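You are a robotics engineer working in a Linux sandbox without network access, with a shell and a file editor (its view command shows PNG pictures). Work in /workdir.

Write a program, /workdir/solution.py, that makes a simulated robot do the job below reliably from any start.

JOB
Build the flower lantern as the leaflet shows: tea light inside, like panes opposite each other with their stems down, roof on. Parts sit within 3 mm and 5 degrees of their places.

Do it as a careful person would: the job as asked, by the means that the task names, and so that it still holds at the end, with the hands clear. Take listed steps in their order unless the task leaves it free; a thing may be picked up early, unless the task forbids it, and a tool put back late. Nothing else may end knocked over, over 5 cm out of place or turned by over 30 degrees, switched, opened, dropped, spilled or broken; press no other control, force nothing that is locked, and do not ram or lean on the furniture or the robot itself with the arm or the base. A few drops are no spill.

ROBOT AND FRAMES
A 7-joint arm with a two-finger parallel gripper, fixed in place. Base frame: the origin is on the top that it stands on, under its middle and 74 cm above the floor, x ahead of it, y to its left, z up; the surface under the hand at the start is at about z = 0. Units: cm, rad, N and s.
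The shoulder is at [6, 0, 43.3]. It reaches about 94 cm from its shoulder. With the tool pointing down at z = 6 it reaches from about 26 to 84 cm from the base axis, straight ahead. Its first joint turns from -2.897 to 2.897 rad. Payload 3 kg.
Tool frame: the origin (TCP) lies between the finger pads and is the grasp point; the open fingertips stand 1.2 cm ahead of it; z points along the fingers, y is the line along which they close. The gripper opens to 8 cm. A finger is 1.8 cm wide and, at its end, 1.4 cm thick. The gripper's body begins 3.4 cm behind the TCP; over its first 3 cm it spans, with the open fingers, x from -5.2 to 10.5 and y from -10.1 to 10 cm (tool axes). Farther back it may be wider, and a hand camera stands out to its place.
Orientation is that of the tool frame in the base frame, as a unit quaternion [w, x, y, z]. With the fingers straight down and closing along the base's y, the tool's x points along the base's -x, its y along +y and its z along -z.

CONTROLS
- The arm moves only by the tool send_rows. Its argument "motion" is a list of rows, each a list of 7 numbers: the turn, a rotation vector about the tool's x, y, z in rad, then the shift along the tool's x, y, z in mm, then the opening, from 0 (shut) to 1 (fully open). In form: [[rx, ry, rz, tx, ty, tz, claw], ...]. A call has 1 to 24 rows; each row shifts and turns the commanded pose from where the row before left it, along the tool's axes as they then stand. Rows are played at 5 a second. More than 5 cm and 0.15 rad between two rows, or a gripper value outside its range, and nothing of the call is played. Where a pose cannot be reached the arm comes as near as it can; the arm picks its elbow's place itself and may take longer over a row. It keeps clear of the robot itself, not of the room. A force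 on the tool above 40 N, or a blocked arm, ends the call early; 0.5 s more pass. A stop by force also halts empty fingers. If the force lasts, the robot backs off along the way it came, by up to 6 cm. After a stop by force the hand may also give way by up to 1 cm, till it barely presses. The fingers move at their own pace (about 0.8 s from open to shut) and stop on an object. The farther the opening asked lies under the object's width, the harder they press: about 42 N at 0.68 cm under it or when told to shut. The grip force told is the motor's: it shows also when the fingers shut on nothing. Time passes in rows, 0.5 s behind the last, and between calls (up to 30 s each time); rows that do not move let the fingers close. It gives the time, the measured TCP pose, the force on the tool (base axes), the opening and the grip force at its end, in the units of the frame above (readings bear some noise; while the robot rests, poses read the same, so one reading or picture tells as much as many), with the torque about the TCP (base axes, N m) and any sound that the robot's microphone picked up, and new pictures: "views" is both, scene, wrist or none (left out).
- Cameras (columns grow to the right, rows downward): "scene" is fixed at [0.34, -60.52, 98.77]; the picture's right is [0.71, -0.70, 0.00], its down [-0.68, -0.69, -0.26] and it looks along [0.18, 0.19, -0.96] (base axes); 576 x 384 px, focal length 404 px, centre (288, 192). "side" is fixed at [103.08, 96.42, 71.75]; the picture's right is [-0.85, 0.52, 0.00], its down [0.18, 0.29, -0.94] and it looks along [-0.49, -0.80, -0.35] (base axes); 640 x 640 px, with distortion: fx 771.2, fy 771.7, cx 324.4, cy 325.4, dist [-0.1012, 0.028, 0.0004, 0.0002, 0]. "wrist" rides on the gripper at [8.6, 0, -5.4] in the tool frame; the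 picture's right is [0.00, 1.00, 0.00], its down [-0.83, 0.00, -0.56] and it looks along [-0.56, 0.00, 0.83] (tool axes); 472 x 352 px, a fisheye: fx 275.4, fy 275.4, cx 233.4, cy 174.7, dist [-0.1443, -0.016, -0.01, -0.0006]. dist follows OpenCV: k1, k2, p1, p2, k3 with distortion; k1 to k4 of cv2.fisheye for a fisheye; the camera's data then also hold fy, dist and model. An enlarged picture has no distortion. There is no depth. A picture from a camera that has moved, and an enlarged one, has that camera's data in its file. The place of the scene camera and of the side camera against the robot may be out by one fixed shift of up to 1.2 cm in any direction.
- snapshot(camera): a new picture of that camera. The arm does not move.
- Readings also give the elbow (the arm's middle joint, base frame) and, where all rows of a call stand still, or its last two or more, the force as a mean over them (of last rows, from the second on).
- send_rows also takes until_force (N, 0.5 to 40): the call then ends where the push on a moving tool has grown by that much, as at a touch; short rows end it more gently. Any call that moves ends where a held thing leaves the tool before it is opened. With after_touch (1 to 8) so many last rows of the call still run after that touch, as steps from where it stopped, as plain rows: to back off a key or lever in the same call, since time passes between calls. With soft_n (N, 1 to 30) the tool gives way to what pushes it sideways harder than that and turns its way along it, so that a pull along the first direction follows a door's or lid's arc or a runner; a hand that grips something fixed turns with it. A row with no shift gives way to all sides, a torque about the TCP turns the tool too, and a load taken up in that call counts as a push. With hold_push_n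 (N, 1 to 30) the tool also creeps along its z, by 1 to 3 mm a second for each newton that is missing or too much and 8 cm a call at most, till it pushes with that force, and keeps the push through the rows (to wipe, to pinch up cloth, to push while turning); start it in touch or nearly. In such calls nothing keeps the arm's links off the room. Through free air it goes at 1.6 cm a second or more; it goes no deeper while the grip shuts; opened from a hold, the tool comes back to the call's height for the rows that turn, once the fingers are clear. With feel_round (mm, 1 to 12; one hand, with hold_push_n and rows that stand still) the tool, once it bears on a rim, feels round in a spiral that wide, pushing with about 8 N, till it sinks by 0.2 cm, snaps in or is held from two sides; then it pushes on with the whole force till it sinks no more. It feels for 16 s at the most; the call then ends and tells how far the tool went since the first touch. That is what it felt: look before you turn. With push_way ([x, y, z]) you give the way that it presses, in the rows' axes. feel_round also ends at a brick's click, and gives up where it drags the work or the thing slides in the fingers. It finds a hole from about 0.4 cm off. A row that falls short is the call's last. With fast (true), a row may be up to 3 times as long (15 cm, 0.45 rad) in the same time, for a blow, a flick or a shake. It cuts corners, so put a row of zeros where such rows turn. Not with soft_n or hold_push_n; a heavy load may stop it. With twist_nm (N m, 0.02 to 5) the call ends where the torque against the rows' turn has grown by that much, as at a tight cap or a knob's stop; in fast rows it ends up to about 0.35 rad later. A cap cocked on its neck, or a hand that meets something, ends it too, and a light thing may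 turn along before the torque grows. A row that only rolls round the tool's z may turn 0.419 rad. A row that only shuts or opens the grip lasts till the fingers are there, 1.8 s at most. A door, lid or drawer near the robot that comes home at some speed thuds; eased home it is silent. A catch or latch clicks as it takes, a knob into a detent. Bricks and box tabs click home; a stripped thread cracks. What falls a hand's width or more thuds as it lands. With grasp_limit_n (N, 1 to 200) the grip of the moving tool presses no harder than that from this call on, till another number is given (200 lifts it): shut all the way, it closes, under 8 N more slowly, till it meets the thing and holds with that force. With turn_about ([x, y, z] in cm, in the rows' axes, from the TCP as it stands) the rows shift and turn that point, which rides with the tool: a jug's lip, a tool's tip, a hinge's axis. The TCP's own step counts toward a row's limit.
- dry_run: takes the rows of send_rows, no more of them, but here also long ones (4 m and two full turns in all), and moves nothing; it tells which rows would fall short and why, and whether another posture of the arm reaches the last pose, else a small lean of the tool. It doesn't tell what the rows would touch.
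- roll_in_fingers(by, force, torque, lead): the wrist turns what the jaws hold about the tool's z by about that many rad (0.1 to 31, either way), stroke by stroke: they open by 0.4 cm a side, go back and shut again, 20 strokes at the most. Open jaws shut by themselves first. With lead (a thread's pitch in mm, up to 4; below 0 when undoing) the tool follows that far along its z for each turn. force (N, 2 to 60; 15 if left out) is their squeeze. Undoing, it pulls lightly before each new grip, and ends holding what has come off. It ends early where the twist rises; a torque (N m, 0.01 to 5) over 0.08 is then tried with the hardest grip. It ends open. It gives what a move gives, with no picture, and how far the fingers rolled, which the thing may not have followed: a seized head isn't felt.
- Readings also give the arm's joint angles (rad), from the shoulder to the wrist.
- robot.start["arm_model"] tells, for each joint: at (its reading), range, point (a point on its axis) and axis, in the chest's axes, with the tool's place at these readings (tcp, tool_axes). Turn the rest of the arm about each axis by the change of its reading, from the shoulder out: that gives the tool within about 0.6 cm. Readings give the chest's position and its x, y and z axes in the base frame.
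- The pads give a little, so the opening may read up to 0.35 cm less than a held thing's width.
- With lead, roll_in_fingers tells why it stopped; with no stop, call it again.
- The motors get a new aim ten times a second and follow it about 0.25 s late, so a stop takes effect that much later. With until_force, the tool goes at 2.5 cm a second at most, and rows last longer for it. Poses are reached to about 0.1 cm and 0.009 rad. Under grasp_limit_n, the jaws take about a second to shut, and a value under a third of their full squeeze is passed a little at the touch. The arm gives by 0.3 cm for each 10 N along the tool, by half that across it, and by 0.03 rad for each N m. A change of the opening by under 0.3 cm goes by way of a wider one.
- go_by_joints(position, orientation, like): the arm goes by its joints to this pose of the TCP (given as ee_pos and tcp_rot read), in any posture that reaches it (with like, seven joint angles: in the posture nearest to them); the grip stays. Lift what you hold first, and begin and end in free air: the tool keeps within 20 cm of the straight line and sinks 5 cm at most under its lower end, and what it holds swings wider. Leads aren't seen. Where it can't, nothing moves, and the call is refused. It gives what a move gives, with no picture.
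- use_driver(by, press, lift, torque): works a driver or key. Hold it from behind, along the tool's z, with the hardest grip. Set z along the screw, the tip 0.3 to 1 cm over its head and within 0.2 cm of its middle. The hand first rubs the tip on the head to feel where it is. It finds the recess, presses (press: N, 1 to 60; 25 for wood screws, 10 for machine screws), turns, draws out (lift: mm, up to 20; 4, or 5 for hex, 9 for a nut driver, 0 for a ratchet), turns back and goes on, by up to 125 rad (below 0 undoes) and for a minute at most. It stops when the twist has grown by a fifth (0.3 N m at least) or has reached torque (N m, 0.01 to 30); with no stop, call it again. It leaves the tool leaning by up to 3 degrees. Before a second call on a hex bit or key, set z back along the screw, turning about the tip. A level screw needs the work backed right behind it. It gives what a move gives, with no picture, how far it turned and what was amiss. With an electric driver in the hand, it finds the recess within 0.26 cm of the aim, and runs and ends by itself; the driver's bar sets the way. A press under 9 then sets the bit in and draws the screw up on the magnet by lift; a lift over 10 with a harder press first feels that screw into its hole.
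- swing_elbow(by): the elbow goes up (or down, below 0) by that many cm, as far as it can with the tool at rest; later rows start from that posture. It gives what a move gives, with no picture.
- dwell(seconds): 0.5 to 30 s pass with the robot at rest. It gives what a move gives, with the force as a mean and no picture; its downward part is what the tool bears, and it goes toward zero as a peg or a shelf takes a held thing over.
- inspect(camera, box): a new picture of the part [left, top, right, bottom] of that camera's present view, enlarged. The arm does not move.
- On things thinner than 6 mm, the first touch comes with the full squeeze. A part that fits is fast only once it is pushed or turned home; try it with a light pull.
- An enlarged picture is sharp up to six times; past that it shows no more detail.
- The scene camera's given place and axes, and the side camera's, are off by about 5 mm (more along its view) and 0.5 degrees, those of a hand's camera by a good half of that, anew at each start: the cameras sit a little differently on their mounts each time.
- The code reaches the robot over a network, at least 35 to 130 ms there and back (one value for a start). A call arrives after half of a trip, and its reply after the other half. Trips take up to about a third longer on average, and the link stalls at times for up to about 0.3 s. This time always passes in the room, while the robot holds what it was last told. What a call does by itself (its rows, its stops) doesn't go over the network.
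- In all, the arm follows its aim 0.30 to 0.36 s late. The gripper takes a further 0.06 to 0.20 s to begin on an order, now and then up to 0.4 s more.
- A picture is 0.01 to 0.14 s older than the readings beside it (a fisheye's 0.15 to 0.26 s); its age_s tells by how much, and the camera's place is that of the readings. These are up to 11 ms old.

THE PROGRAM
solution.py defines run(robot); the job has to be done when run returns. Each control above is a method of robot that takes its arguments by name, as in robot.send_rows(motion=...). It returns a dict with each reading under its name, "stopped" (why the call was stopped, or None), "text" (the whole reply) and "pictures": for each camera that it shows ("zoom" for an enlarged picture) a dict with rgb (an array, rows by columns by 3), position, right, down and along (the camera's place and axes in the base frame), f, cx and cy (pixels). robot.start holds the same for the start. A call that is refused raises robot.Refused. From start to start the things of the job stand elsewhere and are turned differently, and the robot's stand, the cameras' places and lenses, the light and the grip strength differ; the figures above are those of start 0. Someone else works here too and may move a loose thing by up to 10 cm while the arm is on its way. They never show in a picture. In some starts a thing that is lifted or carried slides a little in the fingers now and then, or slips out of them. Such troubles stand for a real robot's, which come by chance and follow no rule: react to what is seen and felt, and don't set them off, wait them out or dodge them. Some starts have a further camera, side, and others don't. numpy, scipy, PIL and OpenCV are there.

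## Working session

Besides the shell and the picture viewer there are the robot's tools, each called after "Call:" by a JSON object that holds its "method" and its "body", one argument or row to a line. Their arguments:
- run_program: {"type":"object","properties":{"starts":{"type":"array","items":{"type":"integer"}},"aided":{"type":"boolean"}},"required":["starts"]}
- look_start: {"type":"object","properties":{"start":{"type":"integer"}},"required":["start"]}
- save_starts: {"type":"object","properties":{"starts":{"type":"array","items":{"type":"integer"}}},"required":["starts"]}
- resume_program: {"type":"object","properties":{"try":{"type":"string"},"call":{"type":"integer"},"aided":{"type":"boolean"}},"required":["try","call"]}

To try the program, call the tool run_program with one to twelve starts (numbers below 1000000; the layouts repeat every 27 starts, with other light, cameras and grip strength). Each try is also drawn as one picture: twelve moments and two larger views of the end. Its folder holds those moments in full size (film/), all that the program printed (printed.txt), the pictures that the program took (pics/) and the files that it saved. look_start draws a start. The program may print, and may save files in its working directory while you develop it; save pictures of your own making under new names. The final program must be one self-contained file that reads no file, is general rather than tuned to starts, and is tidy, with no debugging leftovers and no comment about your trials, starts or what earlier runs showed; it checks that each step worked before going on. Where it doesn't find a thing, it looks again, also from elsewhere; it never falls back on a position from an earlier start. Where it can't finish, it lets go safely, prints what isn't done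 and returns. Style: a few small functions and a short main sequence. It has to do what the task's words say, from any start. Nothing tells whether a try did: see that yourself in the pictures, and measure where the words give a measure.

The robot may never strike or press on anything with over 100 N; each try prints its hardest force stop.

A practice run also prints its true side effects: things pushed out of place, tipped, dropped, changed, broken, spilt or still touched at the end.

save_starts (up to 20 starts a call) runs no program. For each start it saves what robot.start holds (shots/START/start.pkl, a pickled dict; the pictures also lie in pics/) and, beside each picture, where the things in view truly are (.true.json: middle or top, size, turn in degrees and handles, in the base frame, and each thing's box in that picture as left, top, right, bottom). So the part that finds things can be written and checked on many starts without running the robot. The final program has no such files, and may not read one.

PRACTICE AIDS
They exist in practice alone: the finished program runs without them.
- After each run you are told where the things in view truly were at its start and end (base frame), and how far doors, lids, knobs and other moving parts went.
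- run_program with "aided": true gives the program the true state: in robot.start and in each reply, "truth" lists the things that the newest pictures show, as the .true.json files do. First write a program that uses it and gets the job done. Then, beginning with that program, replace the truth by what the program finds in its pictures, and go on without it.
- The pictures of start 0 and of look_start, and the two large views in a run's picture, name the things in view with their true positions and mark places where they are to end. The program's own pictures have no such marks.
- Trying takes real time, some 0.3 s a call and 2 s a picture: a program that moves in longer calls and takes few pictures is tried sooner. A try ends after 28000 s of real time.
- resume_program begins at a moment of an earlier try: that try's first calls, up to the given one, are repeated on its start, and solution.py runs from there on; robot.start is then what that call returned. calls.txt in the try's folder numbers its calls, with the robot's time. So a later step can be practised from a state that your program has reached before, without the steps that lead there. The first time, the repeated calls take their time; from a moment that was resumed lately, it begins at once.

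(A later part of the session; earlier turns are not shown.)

```bash
cd /workdir && sed -n 1,450p solution.py
```

```text
"""Builds the flower lantern: tea light, four posts, two fern panes, two daisy panes, roof.

The hand's camera finds each thing by its colours and measures it by its edges. Each part is gripped from above,
measured again in the fingers, carried on a clear path, lowered into its seat by feel and checked in a picture.
After a trouble the robot looks at the whole table anew, stands a fallen post or pane up in its store, and takes the
step again. Units: cm, rad, N.
"""
from dataclasses import dataclass
from functools import cached_property
from itertools import chain

import cv2
import numpy as np
from scipy.spatial.transform import Rotation

UP = np.array([0.0, 0.0, 1.0])
QUARTER = np.pi / 2


# ---------------------------------------------------------------- poses

def spin(axis, angle):
    """Rotation matrices about x (0), y (1) or z (2) for an array of angles."""
    angle = np.asarray(angle, float)
    i, j = (axis + 1) % 3, (axis + 2) % 3
    R = np.zeros(angle.shape + (3, 3))
    R[..., axis, axis] = 1
    R[..., i, i] = R[..., j, j] = np.cos(angle)
    R[..., j, i] = np.sin(angle)
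    R[..., i, j] = -np.sin(angle)
    return R


def pose(x=0.0, y=0.0, z=0.0, yaw=0.0, R=None):
    T = np.eye(4)
    T[:3, :3] = spin(2, yaw) if R is None else R
    T[:3, 3] = x, y, z
    return T


def hand_down(x, y, z, yaw, lean=0.0):
    """Tool pose with the fingers down and the camera toward yaw; lean raises the camera's side."""
    return pose(x, y, z, R=spin(2, yaw) @ spin(0, np.pi) @ spin(1, lean))


def moved(T, x=0.0, y=0.0, z=0.0):
    return pose(x, y, z) @ T


def nudge(step):
    """Small pose change from a shift and a rotation vector."""
    return pose(*step[:3], R=Rotation.from_rotvec(step[3:]).as_matrix())


def turn_of(R):
    return Rotation.from_matrix(R[:3, :3]).as_rotvec()


def carry(T, points):
    return np.asarray(points, float) @ T[:3, :3].T + T[:3, 3]


def yaw_of(T):
    return np.arctan2(T[1, 0], T[0, 0])


def wrap(angle, period=2 * np.pi):
    return (angle + period / 2) % period - period / 2


inv = np.linalg.inv


# ---------------------------------------------------------------- the arm's geometry

SHOULDER = np.array([6.0, 0.0, 43.3])
UPPER_ARM = np.array([8.25, 0.0, 31.6])
FOREARM = np.array([-8.25, 0.0, 38.4])
WRIST = np.array([-8.8, 0.0, 20.7])
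LIMITS = np.array([[-2.86, 2.86], [-1.72, 1.72], [-2.86, 2.86], [0.55, 3.03],
                   [-2.86, 2.86], [-0.57, 3.12], [-3.64, 2.07]])


def link_frames(q):
    """Axes and origins of the seven links, for rows of joint angles."""
    R, p, frames = np.eye(3), np.broadcast_to(SHOULDER, (len(q), 3)), []
    for i, offset in enumerate((None, None, None, UPPER_ARM, FOREARM, None, WRIST)):
        if offset is not None:
            p = p + R @ offset
        R = R @ spin(1 if i % 2 else 2, q[:, i])
        frames.append((R, p))
    return frames


def tool_at(q):
    R, p = link_frames(np.array([q]))[-1]
    return pose(*p[0], R=R[0])


def postures(T, step=0.06):
    """The joint solutions for a tool pose, in steps of the last joint's angle; in finer steps where they are few."""
    roll = np.arange(-3.55, 2.0, step)
    R6 = T[:3, :3] @ spin(2, -roll)
    reach = T[:3, 3] - R6 @ WRIST - SHOULDER
    a, b = np.linalg.norm(UPPER_ARM), np.linalg.norm(FOREARM)
    found = []
    with np.errstate(invalid="ignore"):
        q4 = np.arccos(((reach ** 2).sum(1) - a * a - b * b) / (2 * a * b))
        q4 += np.arcsin(UPPER_ARM[0] / a) - np.arcsin(FOREARM[0] / b)
        v4 = spin(1, -q4) @ UPPER_ARM + FOREARM
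        v6 = np.einsum("nji,nj->ni", R6, reach)
        for side in (1, -1):
            q6 = side * np.arccos(v4[:, 2] / np.hypot(v6[:, 0], v6[:, 2])) - np.arctan2(v6[:, 0], v6[:, 2])
            q6 = wrap(q6 - 1.3) + 1.3
            v5 = np.einsum("nij,nj->ni", spin(1, q6), v6)
            q5 = wrap(np.arctan2(0, v4[:, 0]) - np.arctan2(v5[:, 1], v5[:, 0]))
            R3 = R6 @ spin(1, -q6) @ spin(2, -q5) @ spin(1, -q4)
            for s in (1, -1):
                found.append(np.stack([np.arctan2(s * R3[:, 1, 2], s * R3[:, 0, 2]), s * np.arccos(R3[:, 2, 2]),
                                       np.arctan2(s * R3[:, 2, 1], -s * R3[:, 2, 0]), q4, q5, q6, roll], 1))
    q = np.concatenate(found)
    q = q[limit_margin(q) > 0]
    return q if len(q) >= 30 or step < 0.02 else postures(T, step / 5)


def limit_margin(q):
    return np.minimum(q - LIMITS[:, 0], LIMITS[:, 1] - q).min(-1)


def balls(start, end, radius, n):
    return np.column_stack([np.linspace(start, end, n), np.full(n, radius)])


COLUMN = np.vstack([balls((6, 0, 16), (6, 0, 43), 6.2, 8), balls((-3, 0, 14), (5, 0, 12), 7.5, 3)])
LINK_BALLS = {1: balls((0, -6, 0), (0, 6, 0), 6.0, 3),
              2: balls((0, 0, 8), (0, 0, 24), 6.0, 4),
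              3: np.vstack([balls((0, -6, 0), (0, 6, 0), 6.0, 3), balls((-8.25, 0, 8), (-8.25, 0, 17), 6.0, 3)]),
              4: np.vstack([balls((0, 8, -18), (0, 8, -6), 3.0, 4), balls((0, 6, 0), (0, 0, 0), 5.0, 3)]),
              5: balls((-8.8, 0, -4), (-8.8, 0, 8), 4.6, 4)}
HAND_BALLS = np.vstack([balls((x, -8.3, z), (x, 8.3, z), 1.9, 7) for x in (-1.3, 1.3) for z in (-5.3, -8.5)]
                       + [balls((-3.5, 0, -5.2), (-3.5, 0, -11), 1.8, 3), balls((3, 0, -10), (8, 0, -7.5), 1.5, 3),
                          balls((9.2, -1, -6.3), (9.2, 1, -6.3), 2.4, 2)])
SELF_GAP = 3.2  # the robot keeps this far from itself, as these spheres measure it


def finger_balls(opening):
    return np.array([[0, s * (opening / 2 + out), z, r]
                     for s in (1, -1) for out, z, r in ((0.7, 0.4, 0.9), (1.2, -2.0, 1.2))])


def arm_balls(q, riders=None):
    """Spheres (centre, radius) that cover each moving link; the riders go with the tool."""
    frames = link_frames(q)
    parts = dict(LINK_BALLS)
    parts[6] = HAND_BALLS if riders is None else np.vstack([HAND_BALLS, riders])
    return {i: (np.einsum("nij,kj->nki", frames[i][0], b[:, :3]) + frames[i][1][:, None], b[:, 3])
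            for i, b in parts.items()}


def self_clearance(spheres):
    n = len(spheres[1][0])
    column = (np.broadcast_to(COLUMN[:, :3], (n, len(COLUMN), 3)), COLUMN[:, 3])
    gap = np.full(n, np.inf)
    for i, others in ((4, (column, spheres[1])), (5, (column, spheres[1], spheres[2])),
                      (6, (column, spheres[1], spheres[2], spheres[3]))):
        centres, radii = spheres[i]
        for c, r in others:
            d = np.linalg.norm(centres[:, :, None] - c[:, None], axis=-1) - radii[:, None] - r
            gap = np.minimum(gap, d.min((1, 2)))
    return gap


def box_gaps(centres, radii, boxes):
    """For each row of spheres, its gap to each of the boxes, which are given as (pose, half sizes)."""
    gaps = []
    for T, half in boxes:
        d = np.abs((centres - T[:3, 3]) @ T[:3, :3]) - half
        gaps.append((np.linalg.norm(np.maximum(d, 0), axis=-1) + np.minimum(d.max(-1), 0) - radii).min(1))
    return np.column_stack(gaps)


MOUNT = [(pose(-2.5, 4.2, 8.5), np.array([17.6, 16.9, 1.5])), (pose(-17, 17, 70), np.array([3.0, 3.0, 60.0])),
         (pose(0, 0, 3.5), np.array([9.5, 9.5, 3.5]))]


# ---------------------------------------------------------------- planning

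class Trouble(Exception):
    """A step didn't work."""


ROOM, FAR = 66.0, 86.0  # beyond ROOM from its foot the arm may meet a wall, and beyond FAR that is likely


def outreach(centres, radii):
    return (np.hypot(centres[..., 0], centres[..., 1]) + radii).max(-1)


def hand_outreach(T):
    return outreach(carry(T, HAND_BALLS[:, :3]), HAND_BALLS[:, 3])


def gaps(q, boxes, riders=None, links=(3, 4, 5, 6)):
    """For rows of joint angles: the arm's outreach, and its gaps (cm) to itself, the table, its mount and each box."""
    spheres = arm_balls(q, riders)
    centres = np.concatenate([spheres[i][0] for i in links], 1)
    radii = np.concatenate([spheres[i][1] for i in links])
    own, table = self_clearance(spheres) - SELF_GAP, (centres[..., 2] - radii).min(1)
    return outreach(centres, radii), np.column_stack([own, table, box_gaps(centres, radii, MOUNT + boxes)])


def hand_gap(T, boxes, riders):
    """Least gap (cm) of the hand to the table, and of the hand and what rides with it to the boxes."""
    spheres = np.vstack([HAND_BALLS, riders])
    centres = carry(T, spheres[:, :3])
    table = (centres[:, 2] - spheres[:, 3])[:len(HAND_BALLS)].min()
    return min(box_gaps(centres[None], spheres[:, 3], MOUNT + boxes).min(), table)


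def best_posture(way, boxes, riders, near):
    """The posture for the first pose of a short way that leaves most room along it, with a score (-inf: none)."""
    gap = min(hand_gap(T, boxes, riders) for T in way)
    if gap < 0.4:
        return -np.inf, None
    first = q = postures(way[0])
    margin = np.full(len(q), np.inf)
    for T in way:
        options = postures(T)
        if not len(options) or not len(q):
            return -np.inf, None
        jumps = np.linalg.norm(q[:, None] - options, axis=-1)
        q = options[jumps.argmin(1)]
        free = np.minimum(limit_margin(q), gaps(q, boxes, links=(3, 4, 5))[1].min(1) / 12)
        margin = np.minimum(margin, np.where(jumps.min(1) < 0.7, free, -1))
    score = np.minimum(margin, 0.2) + 0.1 * np.minimum(margin, 0.6) + 0.04 * min(gap, 2.5)
    score -= 0.015 * np.linalg.norm(first - near, axis=1) + 0.02 * np.abs(first[:, 2])
    score -= 0.04 * max(hand_outreach(way[0]) - FAR, 0)
    score[margin < 0.02] = -np.inf
    return score.max(), first[score.argmax()]


def between(a, b, step=0.04):
    return np.linspace(a, b, int(np.abs(b - a).max() / step) + 2)


def raised(q, height):
    options = np.vstack([postures(moved(tool_at(q), z=height)), q + 9])
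    return options[np.linalg.norm(options - q, axis=1).argmin()]


def path_length(path):
    q = np.vstack([between(a, b, 0.2) for a, b in zip(path, path[1:])])
    tips = link_frames(q)[-1][1]
    return np.linalg.norm(np.diff(tips, axis=0), axis=1).sum() + 5 * np.linalg.norm(np.diff(q, axis=0), axis=1).sum()


def joint_path(start, goal, boxes, riders, rng, gap=3.5):
    """Postures that lead to the goal along clear straight lines in joint space: over the top, else by RRT-connect."""
    ends = np.array([start, goal])
    end_reach, end_gaps = gaps(ends, boxes, riders)

    def free(q):
        reach, found = gaps(q, boxes, riders)
        away = np.linalg.norm(q[:, None] - ends, axis=-1, keepdims=True)
        need = np.minimum(end_gaps - 0.4 + 3 * away, gap - 1 + away).min(1)
        return reach.max() < max(ROOM, *end_reach) + 2 and (found >= np.minimum(need, gap)).all()

    def clear(a, b):
        q = between(a, b)
        return limit_margin(b) > -0.02 and all(free(q[k::3]) for k in (1, 0, 2) if len(q) > k)

    def shorten(path):
        reach = next(j for j in range(len(path) - 1, 0, -1) if j == 1 or clear(path[0], path[j]))
        return path[:1] + (shorten(path[reach:]) if reach < len(path) - 1 else path[-1:])

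    def ladder(q):
        tree = [[q]]
        for height in (4, 4, 5, 7):
            up = raised(tree[-1][-1], height)
            tree += [tree[-1] + [up]] * bool(clear(tree[-1][-1], up))
        return tree

    def grow(tree, target, stride):
        branch = min(tree, key=lambda c: np.linalg.norm(c[-1] - target))
        q = branch[-1] + (target - branch[-1]) * min(1, stride / (np.linalg.norm(target - branch[-1]) + 1e-9))
        if clear(branch[-1], q):
            tree.append(branch + [q])
            return tree[-1]

    if clear(start, goal):
        return [goal]
    trees = ladder(start), ladder(goal)
    found = [a + b[::-1] for a in trees[0] for b in trees[1] if clear(a[-1], b[-1])]
    for n in range(0 if found else 2000):
        target = start + (goal - start) * rng.random() + rng.normal(0, 0.25 + n / 1500, 7)
        ours = grow(trees[n % 2], np.clip(target, LIMITS[:, 0] + 0.05, LIMITS[:, 1] - 0.05), rng.uniform(0.2, 1.5))
        theirs = ours and grow(trees[1 - n % 2], ours[-1], np.inf)
        if theirs:
            path = ours + theirs[-2::-1]
            found.append(shorten(path[::-1] if n % 2 else path))
        if len(found) >= 8 or found and n > 200:
            break
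    if not found:
        raise Trouble("there is no clear path")
    return shorten(min(found, key=path_length))[1:]


# ---------------------------------------------------------------- moving

class Arm:
    """The robot, with the pose that it was last told (aim) and the pose that it reads (at)."""

    def __init__(self, robot):
        self.robot, self.opening, self.rng = robot, 8.0, np.random.default_rng(0)
        self.read(robot.start)
        self.aim = self.at

    def read(self, reply):
        self.reply, self.q, self.width = reply, np.array(reply["joint angles"]), reply["width"]
        self.at = pose(*reply["ee_pos"], R=Rotation.from_quat(np.roll(reply["tcp_rot"], -1)).as_matrix())
        self.force = np.array(reply["contact_force"])
        return reply

    def send(self, rows, **options):
        """Play rows of (turn, shift in cm); tells whether they ran to their end."""
        for i in range(0, len(rows), 24):
            motion = [[*map(float, r[:3]), *map(float, 10 * r[3:]), self.opening / 8] for r in rows[i:i + 24]]
            reply = self.read(self.robot.send_rows(motion=motion, **options))
            if reply["stopped"] or "out of reach" in reply["text"]:
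                self.aim = self.at
                return False
        return True

    def line(self, T, step=2.0, rest=1, **options):
        """Go straight to a pose, by step cm a row; tells whether it got there without a stop."""
        turn, shift, R = turn_of(inv(self.aim) @ T), T[:3, 3] - self.aim[:3, 3], self.aim[:3, :3]
        n = int(max(np.linalg.norm(shift) / step, np.linalg.norm(turn) / 0.1)) + 1
        rows = [np.r_[turn / n, shift / n @ R @ Rotation.from_rotvec(turn * i / n).as_matrix()] for i in range(n)]
        self.aim = T
        return self.send(rows + [np.zeros(6)] * rest, **options)

    def rest(self):
        self.read(self.robot.dwell(seconds=0.5))

    def grip(self, opening):
        self.opening = min(opening, 8.0)
        self.send([np.zeros(6)] * (1 if opening else 3))
        return self.width

    def holds(self):
        """Whether the shut fingers still have something between them, if only the tea light's flame."""
        return self.width > 0.12

    def by_joints(self, q):
        """Go by the joints to a posture; a refused move is made in two halves."""
        T = tool_at(q)
        turn = np.roll(Rotation.from_matrix(T[:3, :3]).as_quat(), 1)
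        try:
            self.read(self.robot.go_by_joints(position=T[:3, 3].tolist(), orientation=turn.tolist(), like=q.tolist()))
        except self.robot.Refused:
            if np.abs(q - self.q).max() < 0.3:
                raise Trouble("the arm finds no way there")
            self.by_joints((self.q + q) / 2)
            return self.by_joints(q)
        self.aim = T
        if self.reply["stopped"]:
            self.aim = self.at
            raise Trouble(f"the arm was stopped on its way ({self.reply['stopped']})")

    def travel(self, goal, boxes, riders):
        """Go to a posture on a clear path."""
        for q in joint_path(self.q, goal, boxes, riders, self.rng):
            for via in between(self.q, q, 1.2)[1:]:
                self.by_joints(via)


# ---------------------------------------------------------------- pictures

class View:
    """A picture with its lens and the pose (camera) of the camera that took it."""

    def __init__(self, picture, camera=None):
        self.picture, self.f = picture, picture["f"]
        axes = np.column_stack([picture["right"], picture["down"], picture["along"]])
        given = pose(*picture["position"], R=Rotation.from_matrix(axes).as_matrix())
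        self.camera = given if camera is None else camera
        self.rgb = np.asarray(picture["rgb"], np.float32)
        self.size = np.array(self.rgb.shape[1::-1])
        self.smooth = cv2.GaussianBlur(np.sqrt(self.rgb + 8), (0, 0), 0.8)

    def project(self, points):
        """Pixels of points in the base frame; those out of the lens's sight come out far off the picture."""
        p = self.picture
        x, y, z = np.moveaxis(carry(inv(self.camera), points), -1, 0)
        radius = np.hypot(x, y) + 1e-9
        angle = np.arctan2(radius, z)
        k = p.get("dist", np.zeros(5))
        if p.get("model") == "fisheye":
            bent, widest = angle * np.polyval([*k[3::-1], 1], angle ** 2), 1.15
        else:
            r = np.tan(np.minimum(angle, 1.4))
            bent, widest = r * np.polyval([k[4], k[1], k[0], 1], r ** 2), 1.3
        scale = np.where(angle < widest, bent, 50.0) / radius
        return np.stack([p["f"] * x * scale + p["cx"], p.get("fy", p["f"]) * y * scale + p["cy"]], -1)

    def shows(self, pixels, border=2):
        return ((pixels > border) & (pixels < self.size - border)).all(-1)

    def sample(self, image, pixels):
        flat = (pixels - 0.5).astype(np.float32).reshape(-1, 2)
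        rows = -(-len(flat) // 1000)
        padded = np.resize(flat, (rows, 1000, 2))
        values = cv2.remap(image, padded, None, cv2.INTER_LINEAR, borderMode=cv2.BORDER_REPLICATE)
        return values.reshape(rows * 1000, -1)[:len(flat)].reshape(pixels.shape[:-1] + image.shape[2:])

    @cached_property
    def tones(self):
        """For each pixel: brightness, red over green and green over blue against the table's white, and roughness."""
        log = np.log(cv2.GaussianBlur(self.rgb, (0, 0), 0.7) + 6)
        tones = np.dstack([log.mean(2), log[..., 0] - log[..., 1], log[..., 1] - log[..., 2]])
        grey = tones[(np.abs(tones[..., 1:]) < 0.15).all(2) & (tones[..., 0] > 3)]
        white = np.median(grey[grey[:, 0] >= np.median(grey[:, 0])], 0) if len(grey) else 0
        slope = np.hypot(*np.gradient(cv2.GaussianBlur(tones[..., 0], (0, 0), 0.7)))
        return np.dstack([tones - white, slope / (slope + 0.015)]).astype(np.float32)


# ---------------------------------------------------------------- rough search by colour

# Each tone's middle and spread in the four measures of View.tones.
TONES = {"pale": ((0.0, 0.0, 0.0, 0), (0.6, 0.07, 0.09, 9)),
         "bare": ((0.0, 0.0, 0.0, 0), (0.8, 0.06, 0.07, 0.55)),
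         "rim": ((-0.15, 0.01, 0.02, 0.8), (0.6, 0.06, 0.08, 0.35)),
         "flame": ((-0.2, 0.06, 0.2, 0), (0.5, 0.08, 0.14, 9)),
         "slate": ((-0.95, -0.05, -0.07, 0), (0.55, 0.08, 0.08, 9)),
         "ink": ((-1.2, 0.0, 0.0, 0), (0.6, 0.1, 0.1, 9)),
         "wood": ((-0.55, 0.18, 0.29, 0), (0.8, 0.12, 0.15, 9)),
         "copper": ((-0.7, 0.48, 0.5, 0), (0.9, 0.2, 0.3, 9)),
         "green": ((-0.9, -0.12, 0.3, 0), (1.2, 0.16, 0.25, 9)),
         "pink": ((-0.8, 0.45, -0.03, 0), (1.2, 0.35, 0.15, 9)),
         "frond": ((-1.1, -0.28, 0.47, 0), (0.7, 0.17, 0.25, 9)),
         "petal": ((-0.9, 0.8, -0.3, 0), (0.8, 0.45, 0.25, 9))}
CELL = 0.5
GROUND = np.stack(np.meshgrid(np.arange(-40, 105, CELL), np.arange(-100, 100, CELL), [0.0], indexing="ij"), -1)[:, :, 0]


def likeness(tones, name):
    middle, spread = np.float32(TONES[name])
    return np.exp(-(((tones - middle) / spread) ** 2).sum(-1))
```

```bash
cd /workdir && sed -n 450,900p solution.py
```

```text
def spot_scores(view, spots, yaws):
    """How well a pattern of coloured spots matches the picture, for each yaw and each place on the table."""
    scores = np.ones((len(yaws),) + GROUND.shape[:2], np.float32)
    for name, points in spots.items():
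        layers, image = {}, likeness(view.tones, name)
        for z in set(points[:, 2]):
            pixels = view.project(GROUND + z * UP)
            layers[z] = np.where(view.shows(pixels), view.sample(image, pixels), np.float32(0.15))
        for score, yaw in zip(scores, yaws):
            shifts = np.rint(carry(pose(yaw=yaw), points)[:, :2] / -CELL).astype(int)
            score *= sum(np.roll(layers[z], s, (0, 1)) for s, z in zip(shifts, points[:, 2])) / len(points)
    return scores.reshape(len(yaws), -1)


def likely_places(view, kind, taken, count=4):
    """The poses on the table, outside the boxes that are taken, at which a kind's colours match the picture best."""
    yaws, points = np.arange(0, 2 * np.pi / kind.turns - 0.01, 0.1), GROUND.reshape(-1, 3)
    scores = spot_scores(view, kind.spots, yaws)
    best = scores.max(0) * (box_gaps(points[:, None] + UP, 0, taken).min(1) > 0.7 * min(kind.half[:2]))
    for _ in range(count):
        i = best.argmax()
        yield pose(*points[i], yaws[scores[:, i].argmax()])
        best[np.linalg.norm(points - points[i], axis=1) < 5] = 0


# ---------------------------------------------------------------- shapes and their edges

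def rectangle(a, b, z, x=0.0, y=0.0):
    return np.array([[x + a, y + b, z], [x - a, y + b, z], [x - a, y - b, z], [x + a, y - b, z]])


def circle(radius, z, n=36):
    t = np.arange(n) * 2 * np.pi / n
    return np.column_stack([radius * np.cos(t), radius * np.sin(t), np.full(n, z)])


def loop(corners):
    return list(zip(corners, np.roll(corners, -1, 0)))


def prism(low, high):
    return loop(low) + loop(high) + list(zip(low, high))


def solid(low, high):
    """Outward planes (normal, distance) of the convex body between two outlines, drawn in a little."""
    normals = np.vstack([np.cross(np.roll(low, -1, 0) - low, high - low), -UP, UP])
    normals /= np.linalg.norm(normals, axis=1)[:, None]
    return normals, (normals * np.vstack([low, low[0], high[0]])).sum(1) - 0.03


def hidden(eye, points, solids):
    """Which points lie behind or in one of the convex solids, as seen from the eye."""
    out = np.zeros(len(points), bool)
    for normals, distances in solids:
        rate, gap = (points - eye) @ normals.T, distances - normals @ eye
        t = gap / np.where(np.abs(rate) < 1e-9, 1e-9, rate)
        out |= np.maximum(np.where(rate <= -1e-9, t, 0).max(1), 0) < np.minimum(np.where(rate > -1e-9, t, 1).min(1), 1)
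    return out


def dots(edges, spacing):
    """Rows of (point, direction) along some edges."""
    rows = [np.zeros((0, 6))]
    for a, b in edges:
        length = np.linalg.norm(b - a)
        n = max(1, int(length / spacing))
        rows.append(np.hstack([np.linspace(a, b, n + 2)[1:-1], np.tile((b - a) / length, (n, 1))]))
    return np.vstack(rows)


class Shape:
    """The solids that a part is made of, and points along its edges; the fine ones count only from close by."""

    def __init__(self, solids, plain, fine=np.zeros((0, 6))):
        self.solids, self.fine = solids, np.arange(len(plain) + len(fine)) >= len(plain)
        self.points, self.along = np.hsplit(np.vstack([plain, fine]), 2)


def in_sight(view, points, others):
    """Which points the picture shows, past the other (shape, pose) pairs."""
    seen = view.shows(view.project(points), 3)
    for shape, T in others:
        seen &= ~hidden(carry(inv(T), view.camera[:3, 3]), carry(inv(T), points), shape.solids)
    return seen


def edges_in_sight(view, shapes, others):
    """Of these (shape, pose) pairs, the edge points that the picture shows, and their directions."""
    points = np.vstack([carry(T, shape.points) for shape, T in shapes])
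    along = np.vstack([shape.along @ T[:3, :3].T for shape, T in shapes])
    close = np.linalg.norm(points - view.camera[:3, 3], axis=1) < 21
    seen = in_sight(view, points, shapes + others) & (close | ~np.concatenate([shape.fine for shape, _ in shapes]))
    return points[seen], along[seen]


def across(view, points, along):
    """The pixels of edge points, and the picture's directions along and across their edges."""
    pixels = view.project(points)
    tangent = view.project(points + 0.05 * along) - pixels
    tangent /= np.linalg.norm(tangent, axis=-1, keepdims=True) + 1e-6
    return pixels, tangent, tangent[..., ::-1] * [1, -1]


def clearest(view, points, along, moves):
    """Which of many moves lays some edge points on the picture's clearest edges."""
    if not len(points):
        return 0
    stride, turns = len(points) // 160 + 1, moves[:, :3, :3].transpose(0, 2, 1)
    pixels, _, normal = across(view, points[::stride] @ turns + moves[:, None, :3, 3], along[::stride] @ turns)
    contrast = ((view.sample(view.smooth, pixels + normal) - view.sample(view.smooth, pixels - normal)) ** 2).sum(-1)
    return (contrast / (contrast + 0.6)).sum(1).argmax()


def edges_near(view, points, along, reach):
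    """The picture's edges that run along each edge point, within reach (pixels): offsets and contrasts (0: none)."""
    pixels, tangent, normal = across(view, points, along)
    steps = np.arange(-2 * reach - 1, 2 * reach + 2) / 2
    strips = [view.sample(view.smooth, (pixels + s * tangent)[:, None] + steps[:, None] * normal[:, None])
              for s in (-1.5, 0, 1.5)]
    contrast = np.linalg.norm(sum(strips)[:, 2:] - sum(strips)[:, :-2], axis=-1) / 3
    aslant = np.linalg.norm(strips[2] - strips[0], axis=-1)[:, 2:-2] / 3
    left, mid, right = contrast[:, :-2], contrast[:, 1:-1], contrast[:, 2:]
    offsets = steps[2:-2] + 0.25 * np.clip((right - left) / np.maximum(2 * mid - left - right, 1e-6), -1, 1)
    return offsets, np.where((mid >= left) & (mid > right), np.maximum(mid - 1.2 * aslant, 0), 0)


def match_edges(view, points, along, reach):
    """For each edge point, the nearest clear edge of the picture within reach (pixels): place, normal, strength."""
    pixels, _, normal = across(view, points, along)
    offsets, contrast = edges_near(view, points, along, reach)
    strength = contrast ** 2 / (contrast ** 2 + 0.2 ** 2)
    best = np.arange(len(points)), (strength * np.exp(-(offsets / reach) ** 2)).argmax(1)
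    return pixels + offsets[best][:, None] * normal, normal, strength[best]


def share_shown(view, points, along):
    """The share of some edge points that lie on an edge of the picture."""
    offsets, contrast = edges_near(view, points, along, 4)
    slack = np.maximum(1.3, 0.075 * view.f / np.linalg.norm(points - view.camera[:3, 3], axis=1, keepdims=True))
    return (contrast ** 2 / (contrast ** 2 + 0.1 ** 2) * (np.abs(offsets) < slack)).max(1).mean()


def fit(shots, spread, reaches):
    """Finds the numbers, each within about its spread of 0, with which edges come to lie on the pictures' edges.

    A shot is (view, edge points, their directions, move), where move(numbers) tells how the points move.
    Gives the numbers and the share of the points that found their edge."""
    spread, x = np.asarray(spread, float), np.zeros(len(spread))
    if min(len(points) for _, points, _, _ in shots) < 15:
        return x, 0.0

    def placed():
        return [(view, carry(move(x), points), along @ move(x)[:3, :3].T) for view, points, along, move in shots]

    for reach in reaches:
        target, normal, strength = map(np.concatenate, zip(*[match_edges(*shot, reach) for shot in placed()]))

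        def misses(numbers):
            pixels = np.vstack([view.project(carry(move(numbers), points)) for view, points, _, move in shots])
            return ((pixels - target) * normal).sum(1)

        miss, step = misses(x), np.zeros(len(x))
        slope = np.column_stack([(misses(x + 1e-3 * s) - miss) / 1e-3 for s in np.diag(spread)])
        for scale in (1, 0.5, 0.25, 0.25):
            weight = 0.1 * strength / (1 + ((miss + slope @ step) / (scale * reach)) ** 2) ** 2
            step = -np.linalg.solve(slope.T * weight @ slope + np.eye(len(x)), slope.T * weight @ miss + x / spread)
        x = x + step * spread
    return x, np.mean([share_shown(*shot) for shot in placed()])


# ---------------------------------------------------------------- the kit (cm; each frame is under its part's middle)

DECK, PITCH, SOCKET_FLOOR, POST_LENGTH, PANE_HEIGHT = 2.6, 4.2, 0.95, 12.3, 10.5
EAVES = SOCKET_FLOOR + POST_LENGTH
BOARD, COLUMN_PITCH = pose(0, -9.65, 0, R=spin(0, np.pi / 3)), 10.05  # the leaflet's face, and the grid printed on it


def block(a, b, top, bottom=0.0):
    return rectangle(a, b, bottom), rectangle(a, b, top)


def block_shape(a, b, top):
    return Shape([solid(*block(a, b, top))], dots(prism(*block(a, b, top)), 0.25))


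def base_shape():
    edges = prism(*block(6.8, 6.8, DECK)) + loop(circle(2.28, 3.1)) + loop(circle(1.96, 3.1))
    for x, y, _ in rectangle(PITCH, PITCH, 0):
        edges += loop(rectangle(0.925, 0.925, DECK - 0.1, x, y))
    return Shape([solid(*block(6.8, 6.8, DECK - 0.1))], dots(edges, 0.25))


def light_shape():
    low, high = circle(1.89, 0, 60), circle(1.88, 1.81, 60)
    flame = solid(circle(0.4, 1.8, 8), circle(0.3, 3.8, 8))
    return Shape([solid(low[::3], high[::3]), flame], dots(loop(low) + loop(high), 0.25))


def post_shape():
    """A square post with a groove in its +x face and one in its +y face."""
    h, g, d = 0.89, 0.25, 0.48
    body = block(h, h, POST_LENGTH)
    outline = [(h, h), (g, h), (g, d), (-g, d), (-g, h), (-h, h), (-h, -h), (h, -h), (h, -g), (d, -g), (d, g), (h, g)]
    low, high = (np.column_stack([outline, np.full(12, z)]) for z in (0.0, POST_LENGTH))
    lips = [(a, b) for a, b in zip(low, high) if sorted(np.abs(a[:2])) == [g, h]]
    corners = [(a, a + (b - a) * 0.36) for end in body for edge in loop(end) for a, b in (edge, edge[::-1])]
    return Shape([solid(*body)], np.vstack([dots(zip(*body), 0.4), dots(corners, 0.15)]),
                 np.vstack([dots(lips, 0.4), dots(loop(low) + loop(high), 0.12)]))


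def pane_shape():
    """The short edges at a pane's corners count much from close by: seen edge-on, they alone tell how it has slid."""
    low, high = block(3.65, 0.2, PANE_HEIGHT)
    rims, seams = loop(low) + loop(high), loop(rectangle(3.25, 0.2, PANE_HEIGHT))[1::2]
    return Shape([solid(low, high)], dots(rims[::2] + list(zip(low, high)), 0.25), dots(rims[1::2] + seams, 0.025))


def roof_shape():
    frame, hood = block(5.87, 5.87, 1.58), (rectangle(4.68, 4.68, 1.58), rectangle(1.29, 1.29, 3.07))
    knob = circle(1.25, 3.1, 12), circle(1.25, 5.6, 12)
    return Shape([solid(*frame), solid(*hood), solid(*knob)], dots(prism(*frame) + prism(*hood), 0.25))


def leaflet_shape():
    edges = loop(rectangle(21, 15, 0, 0, 15)) + loop(rectangle(4.5, 4.5, 0, 15.1, 6.4))
    edges += [((u, 0.7, 0), (u, 27, 0)) for u in (-COLUMN_PITCH, 0, COLUMN_PITCH)]
    edges += [((-20, v, 0), (20, v, 0)) for v in (13.9, 27)]
    return Shape([], dots([carry(BOARD, edge) for edge in edges], 0.6))


def hand_shape(width):
    fingers = [solid(rectangle(1.0, 1.6, -3.4, 0, s * (width / 2 + 1.6)),
                     rectangle(1.0, 0.8, 1.3, 0, s * (width / 2 + 0.75))) for s in (1, -1)]
    return Shape(fingers + [solid(*block(2.0, 10, -3.9, -12))], dots([], 1))


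def fringe(a, b, z, n=3):
    return np.vstack([np.linspace(p, q, n, endpoint=False) for p, q in loop(rectangle(a, b, z))])


def printed(*places):
    return carry(BOARD, [(u, v, 0) for u, v in places])


def top_grips(yaws, *styles):
    """Grips from above for each (height, lean, how far the TCP stays short), with costs: deep and upright is best."""
    return [(hand_down(0, 0, height, k * 2 * np.pi / yaws, s * lean) @ pose(z=-short),
             0.25 * lean + 0.1 * height + 0.1 * short ** 2)
            for k in range(yaws) for height, lean, short in styles for s in ((1, -1) if lean else (1,))]


def slant_grips(end, clearance, yaws):
    """Grips near the end of a part that lies along x, the fingertips just off the table; a strong lean is best."""
    return [(pose(yaw=yaw) @ hand_down(end, 0, clearance + 1.2 * np.cos(lean) + 0.9 * np.sin(lean), np.pi, lean),
             0.3 * (0.7 - lean)) for yaw in yaws for lean in (0.7, 0.55, 0.35, 0.1)]


@dataclass(eq=False)
class Kind:
    """A sort of thing: its edges, the box round it, how often it repeats in a turn, its colours, its grips."""
    name: str
    shape: Shape
    half: tuple
    turns: int
    spots: dict = None
    width: float = 0.0
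    grips: list = None
    count: int = 1
    plain: float = 0.56  # the share of its edges that a picture must show
    vivid: float = 0.25  # and how well its colours must match when it is searched for
    echoes: tuple = (pose(),)  # moves after which it looks much the same
    fallen: "Kind" = None  # the same part when it has fallen over

    def spheres(self):
        """Spheres that cover it, in its own frame."""
        grid = [np.linspace(-h, h, int(h / 0.7) + 1) for h in np.maximum(np.array(self.half) - 0.6, 0)]
        centres = np.stack(np.meshgrid(*grid), -1).reshape(-1, 3) + self.half[2] * UP
        return np.column_stack([centres, np.full(len(centres), 1.0)])


BASE = Kind("base", base_shape(), (6.8, 6.8, 1.55), 4,
            {"slate": np.vstack([fringe(6, 6, DECK), circle(3.1, DECK, 4)]), "pale": fringe(8.2, 8.2, 1.3, 4)})
HOLDER = Kind("post holder", block_shape(5.6, 5.6, 3.0), (5.6, 5.6, 1.5), 4,
              {"wood": np.vstack([fringe(4.8, 4.8, 3), circle(1.5, 3, 4)]), "pale": fringe(7.2, 7.2, 1.5, 4)})
RACK = Kind("pane rack", block_shape(5.0, 8.5, 3.0), (5.0, 8.5, 1.5), 2,
            {"wood": fringe(4.4, 7.8, 3, 5), "pale": fringe(6.6, 10.1, 1.5, 4)}, vivid=0.4)
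LEAFLET = Kind("leaflet", leaflet_shape(), (21, 9.65, 13.25), 1, {
    "copper": printed((-5, 8.5), (4, 9.7), (6, 9.7), (13.3, 4.3), (13.3, 8.5), (17.5, 4.3), (17.5, 8.5)),
    "ink": printed((-17.3, 19), (-15, 17.7), (-12.7, 19), (-7.3, 18.6), (-2.8, 18.6), (5, 2.9), (8.3, 4.6)),
    "pale": printed(*[(u, v) for u in (-10, 0, 10) for v in (9.5, 14, 23)], (-19, 14), (19, 14.5), (15, 29))},
    plain=0.58, vivid=0.006, echoes=(pose(), pose(-COLUMN_PITCH), pose(COLUMN_PITCH)))
LIGHT = Kind("tea light", light_shape(), (1.9, 1.9, 1.9), 80,
             {"flame": np.array([2.4 * UP]), "rim": circle(1.9, 1.2, 12), "bare": circle(3.8, 0.5, 12)},
             3.75, top_grips(48, *[(1.45, lean, 0.4 + 0.65 * lean) for lean in (0, 0.3, 0.55, 0.7, 0.8, 0.9)],
                             *[(0.85, lean, 1.0 + 0.65 * lean) for lean in (0.7, 0.8, 0.9)]), plain=0.42)
FALLEN_POST = Kind("fallen post", block_shape(POST_LENGTH / 2, 0.89, 1.78), (POST_LENGTH / 2, 0.89, 0.89), 2,
                   {"wood": fringe(5.3, 0.4, 1.6, 4), "pale": fringe(7.8, 2.6, 0.5, 4)},
                   1.8, slant_grips(5.2, 0.15, (0, np.pi)), vivid=0.62)
FALLEN_PANES = [Kind("fallen pane", block_shape(PANE_HEIGHT / 2, 3.65, 0.4), (PANE_HEIGHT / 2, 3.65, 0.2), 1,
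                     {"wood": fringe(4.95, 3.35, 0.4, 5), "pale": fringe(6.6, 5, 0, 4), **plant},
                     7.3, slant_grips(4.2, 0.03, (0,)))  # its x runs from the stem to the top
                for plant in ({"frond": rectangle(0.5, 0.9, 0.4, -2.6)}, {"petal": circle(1.5, 0.4, 8) + [1.8, 0, 0]})]
POST = Kind("post", post_shape(), (0.9, 0.9, POST_LENGTH / 2), 1, None, 1.8,
            top_grips(4, *[(POST_LENGTH - depth, lean, 0) for depth in (2.1, 1.2) for lean in (0, 0.17, 0.33)]),
            count=4, plain=0.64, fallen=FALLEN_POST)
PANES = FERN, DAISY = [Kind(name, pane_shape(), (3.65, 0.2, PANE_HEIGHT / 2), 2, None, 0.4,
                            top_grips(2, (PANE_HEIGHT - 2, 0, 0), *[(PANE_HEIGHT - 1.1, lean, 0) for lean in (0, 0.2)]),
                            count=2, fallen=fallen) for name, fallen in zip(("fern pane", "daisy pane"), FALLEN_PANES)]
ROOF = Kind("roof", roof_shape(), (5.9, 5.9, 2.8), 4,
            {"copper": np.vstack([circle(3, 2, 8), rectangle(3.9, 3.9, 2)]), "wood": fringe(5.3, 5.3, 1.6),
             "pale": fringe(7.2, 7.2, 1, 4)}, 2.5, top_grips(12, (4.55, 0, 0), (4.7, 0.2, 0), (4.8, 0.4, 0)), vivid=0.2)

HOLES = [pose(x, y, 1.0) for x, y, _ in rectangle(3, 3, 0)]
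SLOTS = [pose(0, y, 0.8) for y in (-6.6, -2.2, 2.2, 6.6)]
STORE_DEPTH = 2.2  # of those holes and slots, at most
SIDES = [pose(yaw=k * QUARTER) for k in range(4)]


@dataclass(eq=False)
class Seat:
    """Where a part goes: poses in the base's frame that are all alike, and how deep it sinks in."""
    poses: list
    depth: float

    def targets(self):
        return [(self, T) for T in self.poses]


RING = Seat([pose(z=DECK, yaw=k * np.pi / 6) for k in range(12)], 0.5)
SOCKETS = [Seat([side @ pose(-PITCH, -PITCH, SOCKET_FLOOR)], DECK - SOCKET_FLOOR) for side in SIDES]
GROOVES = [Seat([side @ pose(0, -PITCH, DECK, flip) for flip in (0, np.pi)], EAVES - DECK) for side in SIDES]
TOP = Seat([side @ pose(z=EAVES - 0.97) for side in SIDES], 0.97)


class Thing:
    """One thing at its place, with the parts that stand in it."""

    def __init__(self, kind, place=np.eye(4), parts=()):
        self.kind, self.place, self.parts = kind, place, list(parts)

    def family(self):
        return [self] + self.parts

    def move(self, move):
        for thing in self.family():
            thing.place = move @ thing.place

    def shapes(self):
        return [(thing.kind.shape, thing.place) for thing in self.family()]

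    def outline(self):
        return np.vstack([carry(T, shape.points) for shape, T in self.shapes()])

    def middle(self):
        return carry(self.place, self.kind.half[2] * UP)

    def upright(self):
        """Its place without the lean that a loose hole or slot allows."""
        return pose(*carry(self.place, 1.2 * UP) - 1.2 * UP, yaw_of(self.place))

    def boxes(self):
        if self.kind is LEAFLET:
            return [(self.place @ BOARD @ pose(0, 15.2, -1.5), (21.5, 15.7, 2.0)),
                    (self.place @ pose(0, 4, 9), (21, 5.7, 9))]
        if self.kind is ROOF:
            return [(self.place @ pose(z=1.1), (5.9, 5.9, 1.1)), (self.place @ pose(z=2.8), (1.5, 1.5, 2.8))]
        return [(self.upright() @ pose(z=self.kind.half[2]), self.kind.half)]


# ---------------------------------------------------------------- seeing what is where

CROWDED = (pose(z=13.5), (200, 200, 13.5))  # the space in which things may stand
LOW = (pose(z=7), (200, 200, 7))  # and that in which small ones may
FLAT = (0.4, 0.4, 0, 0, 0, 0.04)  # how far a fit may shift and turn a thing, along and about its x, y and z
ROUGH = (0.4, 0.4, 0.4, 0, 0, 0.04)
TILTED = (0.2, 0.2, 0, 0.015, 0.015, 0.03)
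SNUG = (0.15, 0.15, 0.08, 0.01, 0.01, 0.03)
STEADY = (0.1, 0.1, 0, 0, 0, 0.01)
STAY = [np.eye(4)]
LEANS = [pose(y=0.045 * k, R=spin(0, 0.035 * k)) for k in (0, -1, 1, -2, 2, -3, 3)]  # of a pane in its slot
NEARBY = np.array([pose(x, y, 0, yaw) for x in np.linspace(-3, 3, 21) for y in np.linspace(-3, 3, 21)
                   for yaw in np.linspace(-0.16, 0.16, 9)])
CLOSE_BY = np.array([pose(x, y, 0, yaw) for x in np.linspace(-1.2, 1.2, 31) for y in np.linspace(-1.2, 1.2, 31)
                     for yaw in np.linspace(-0.04, 0.04, 5)])
TOUR = [(0, 42), (0, 60), (0.55, 52), (-0.55, 52), (0.9, 36), (-0.9, 36), (1.2, 55), (-1.2, 55),
        (0.25, 34), (-0.25, 34), (1.8, 42), (-1.8, 42)]  # where to look from: bearing and distance from the shoulder


def azimuth(point):
    return np.arctan2(point[1], point[0] - SHOULDER[0])


def lookout(angle, radius):
    return np.array([SHOULDER[0] + radius * np.cos(angle), radius * np.sin(angle), 0])


class Bench:
    """The things on the table as they were last seen, and the ways to look at them."""

    def __init__(self, robot):
        self.robot, self.arm, self.lens = robot, Arm(robot), robot.start["pictures"]["wrist"]
        self.mount = inv(self.arm.at) @ View(self.lens).camera
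        self.base, self.leaflet = Thing(BASE), Thing(LEAFLET)
        self.holder = Thing(HOLDER, parts=[Thing(POST, hole) for hole in HOLES])
        self.rack = Thing(RACK, parts=[Thing(FERN, slot) for slot in SLOTS])
        self.missing = [self.leaflet, self.base, self.rack, self.holder, Thing(ROOF), Thing(LIGHT)]
        self.found, self.bearing = [], azimuth(self.arm.at[:, 3])
        self.held, self.in_hand = None, None

    def things(self):
        return [thing for whole in self.found for thing in whole.family()]

    def loose(self, *kinds):
        return [t for t in self.things() if t.kind in kinds and t not in self.base.parts]

    def astray(self, kind):
        """How many parts of a kind, standing or fallen, are neither in sight nor held."""
        return kind.count - sum(t.kind in (kind, kind.fallen) for t in self.things() + [self.held] if t)

    def take_away(self, part):
        for group in [self.found] + [whole.parts for whole in self.found]:
            if part in group:
                group.remove(part)

    def boxes(self, skip=None):
        return [box for t in self.things() if t is not skip for box in t.boxes()]

    def riders(self):
        """Spheres round the fingers and what they hold."""
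        if self.held is None:
            return finger_balls(self.arm.opening)
        spheres = self.held.kind.spheres()
        spheres[:, :3] = carry(self.in_hand, spheres[:, :3])
        return np.vstack([finger_balls(self.arm.width), spheres])

    def hiders(self, thing):
        """The shapes that may stand between the camera and a thing."""
        shapes = [(t.kind.shape, t.place) for t in self.things() if t not in thing.family()]
        if self.held not in (None, thing):
            shapes.append((self.held.kind.shape, self.arm.at @ self.in_hand))
        return shapes + [(hand_shape(self.arm.width), self.arm.at)]

    def view_from(self, point, distance, yaws, leans=(0, 0.3, -0.3), boxes=None):
        """Brings the hand's camera to a distance from a point, with the handiest of these yaws and leans."""
        boxes, riders, options = boxes or self.boxes(), self.riders(), []
        for yaw in yaws:
            for lean in leans:
                T = hand_down(0, 0, 0, yaw, lean)
                T[:3, 3] = point - carry(T @ self.mount, [0, -0.1 * distance, distance])
```

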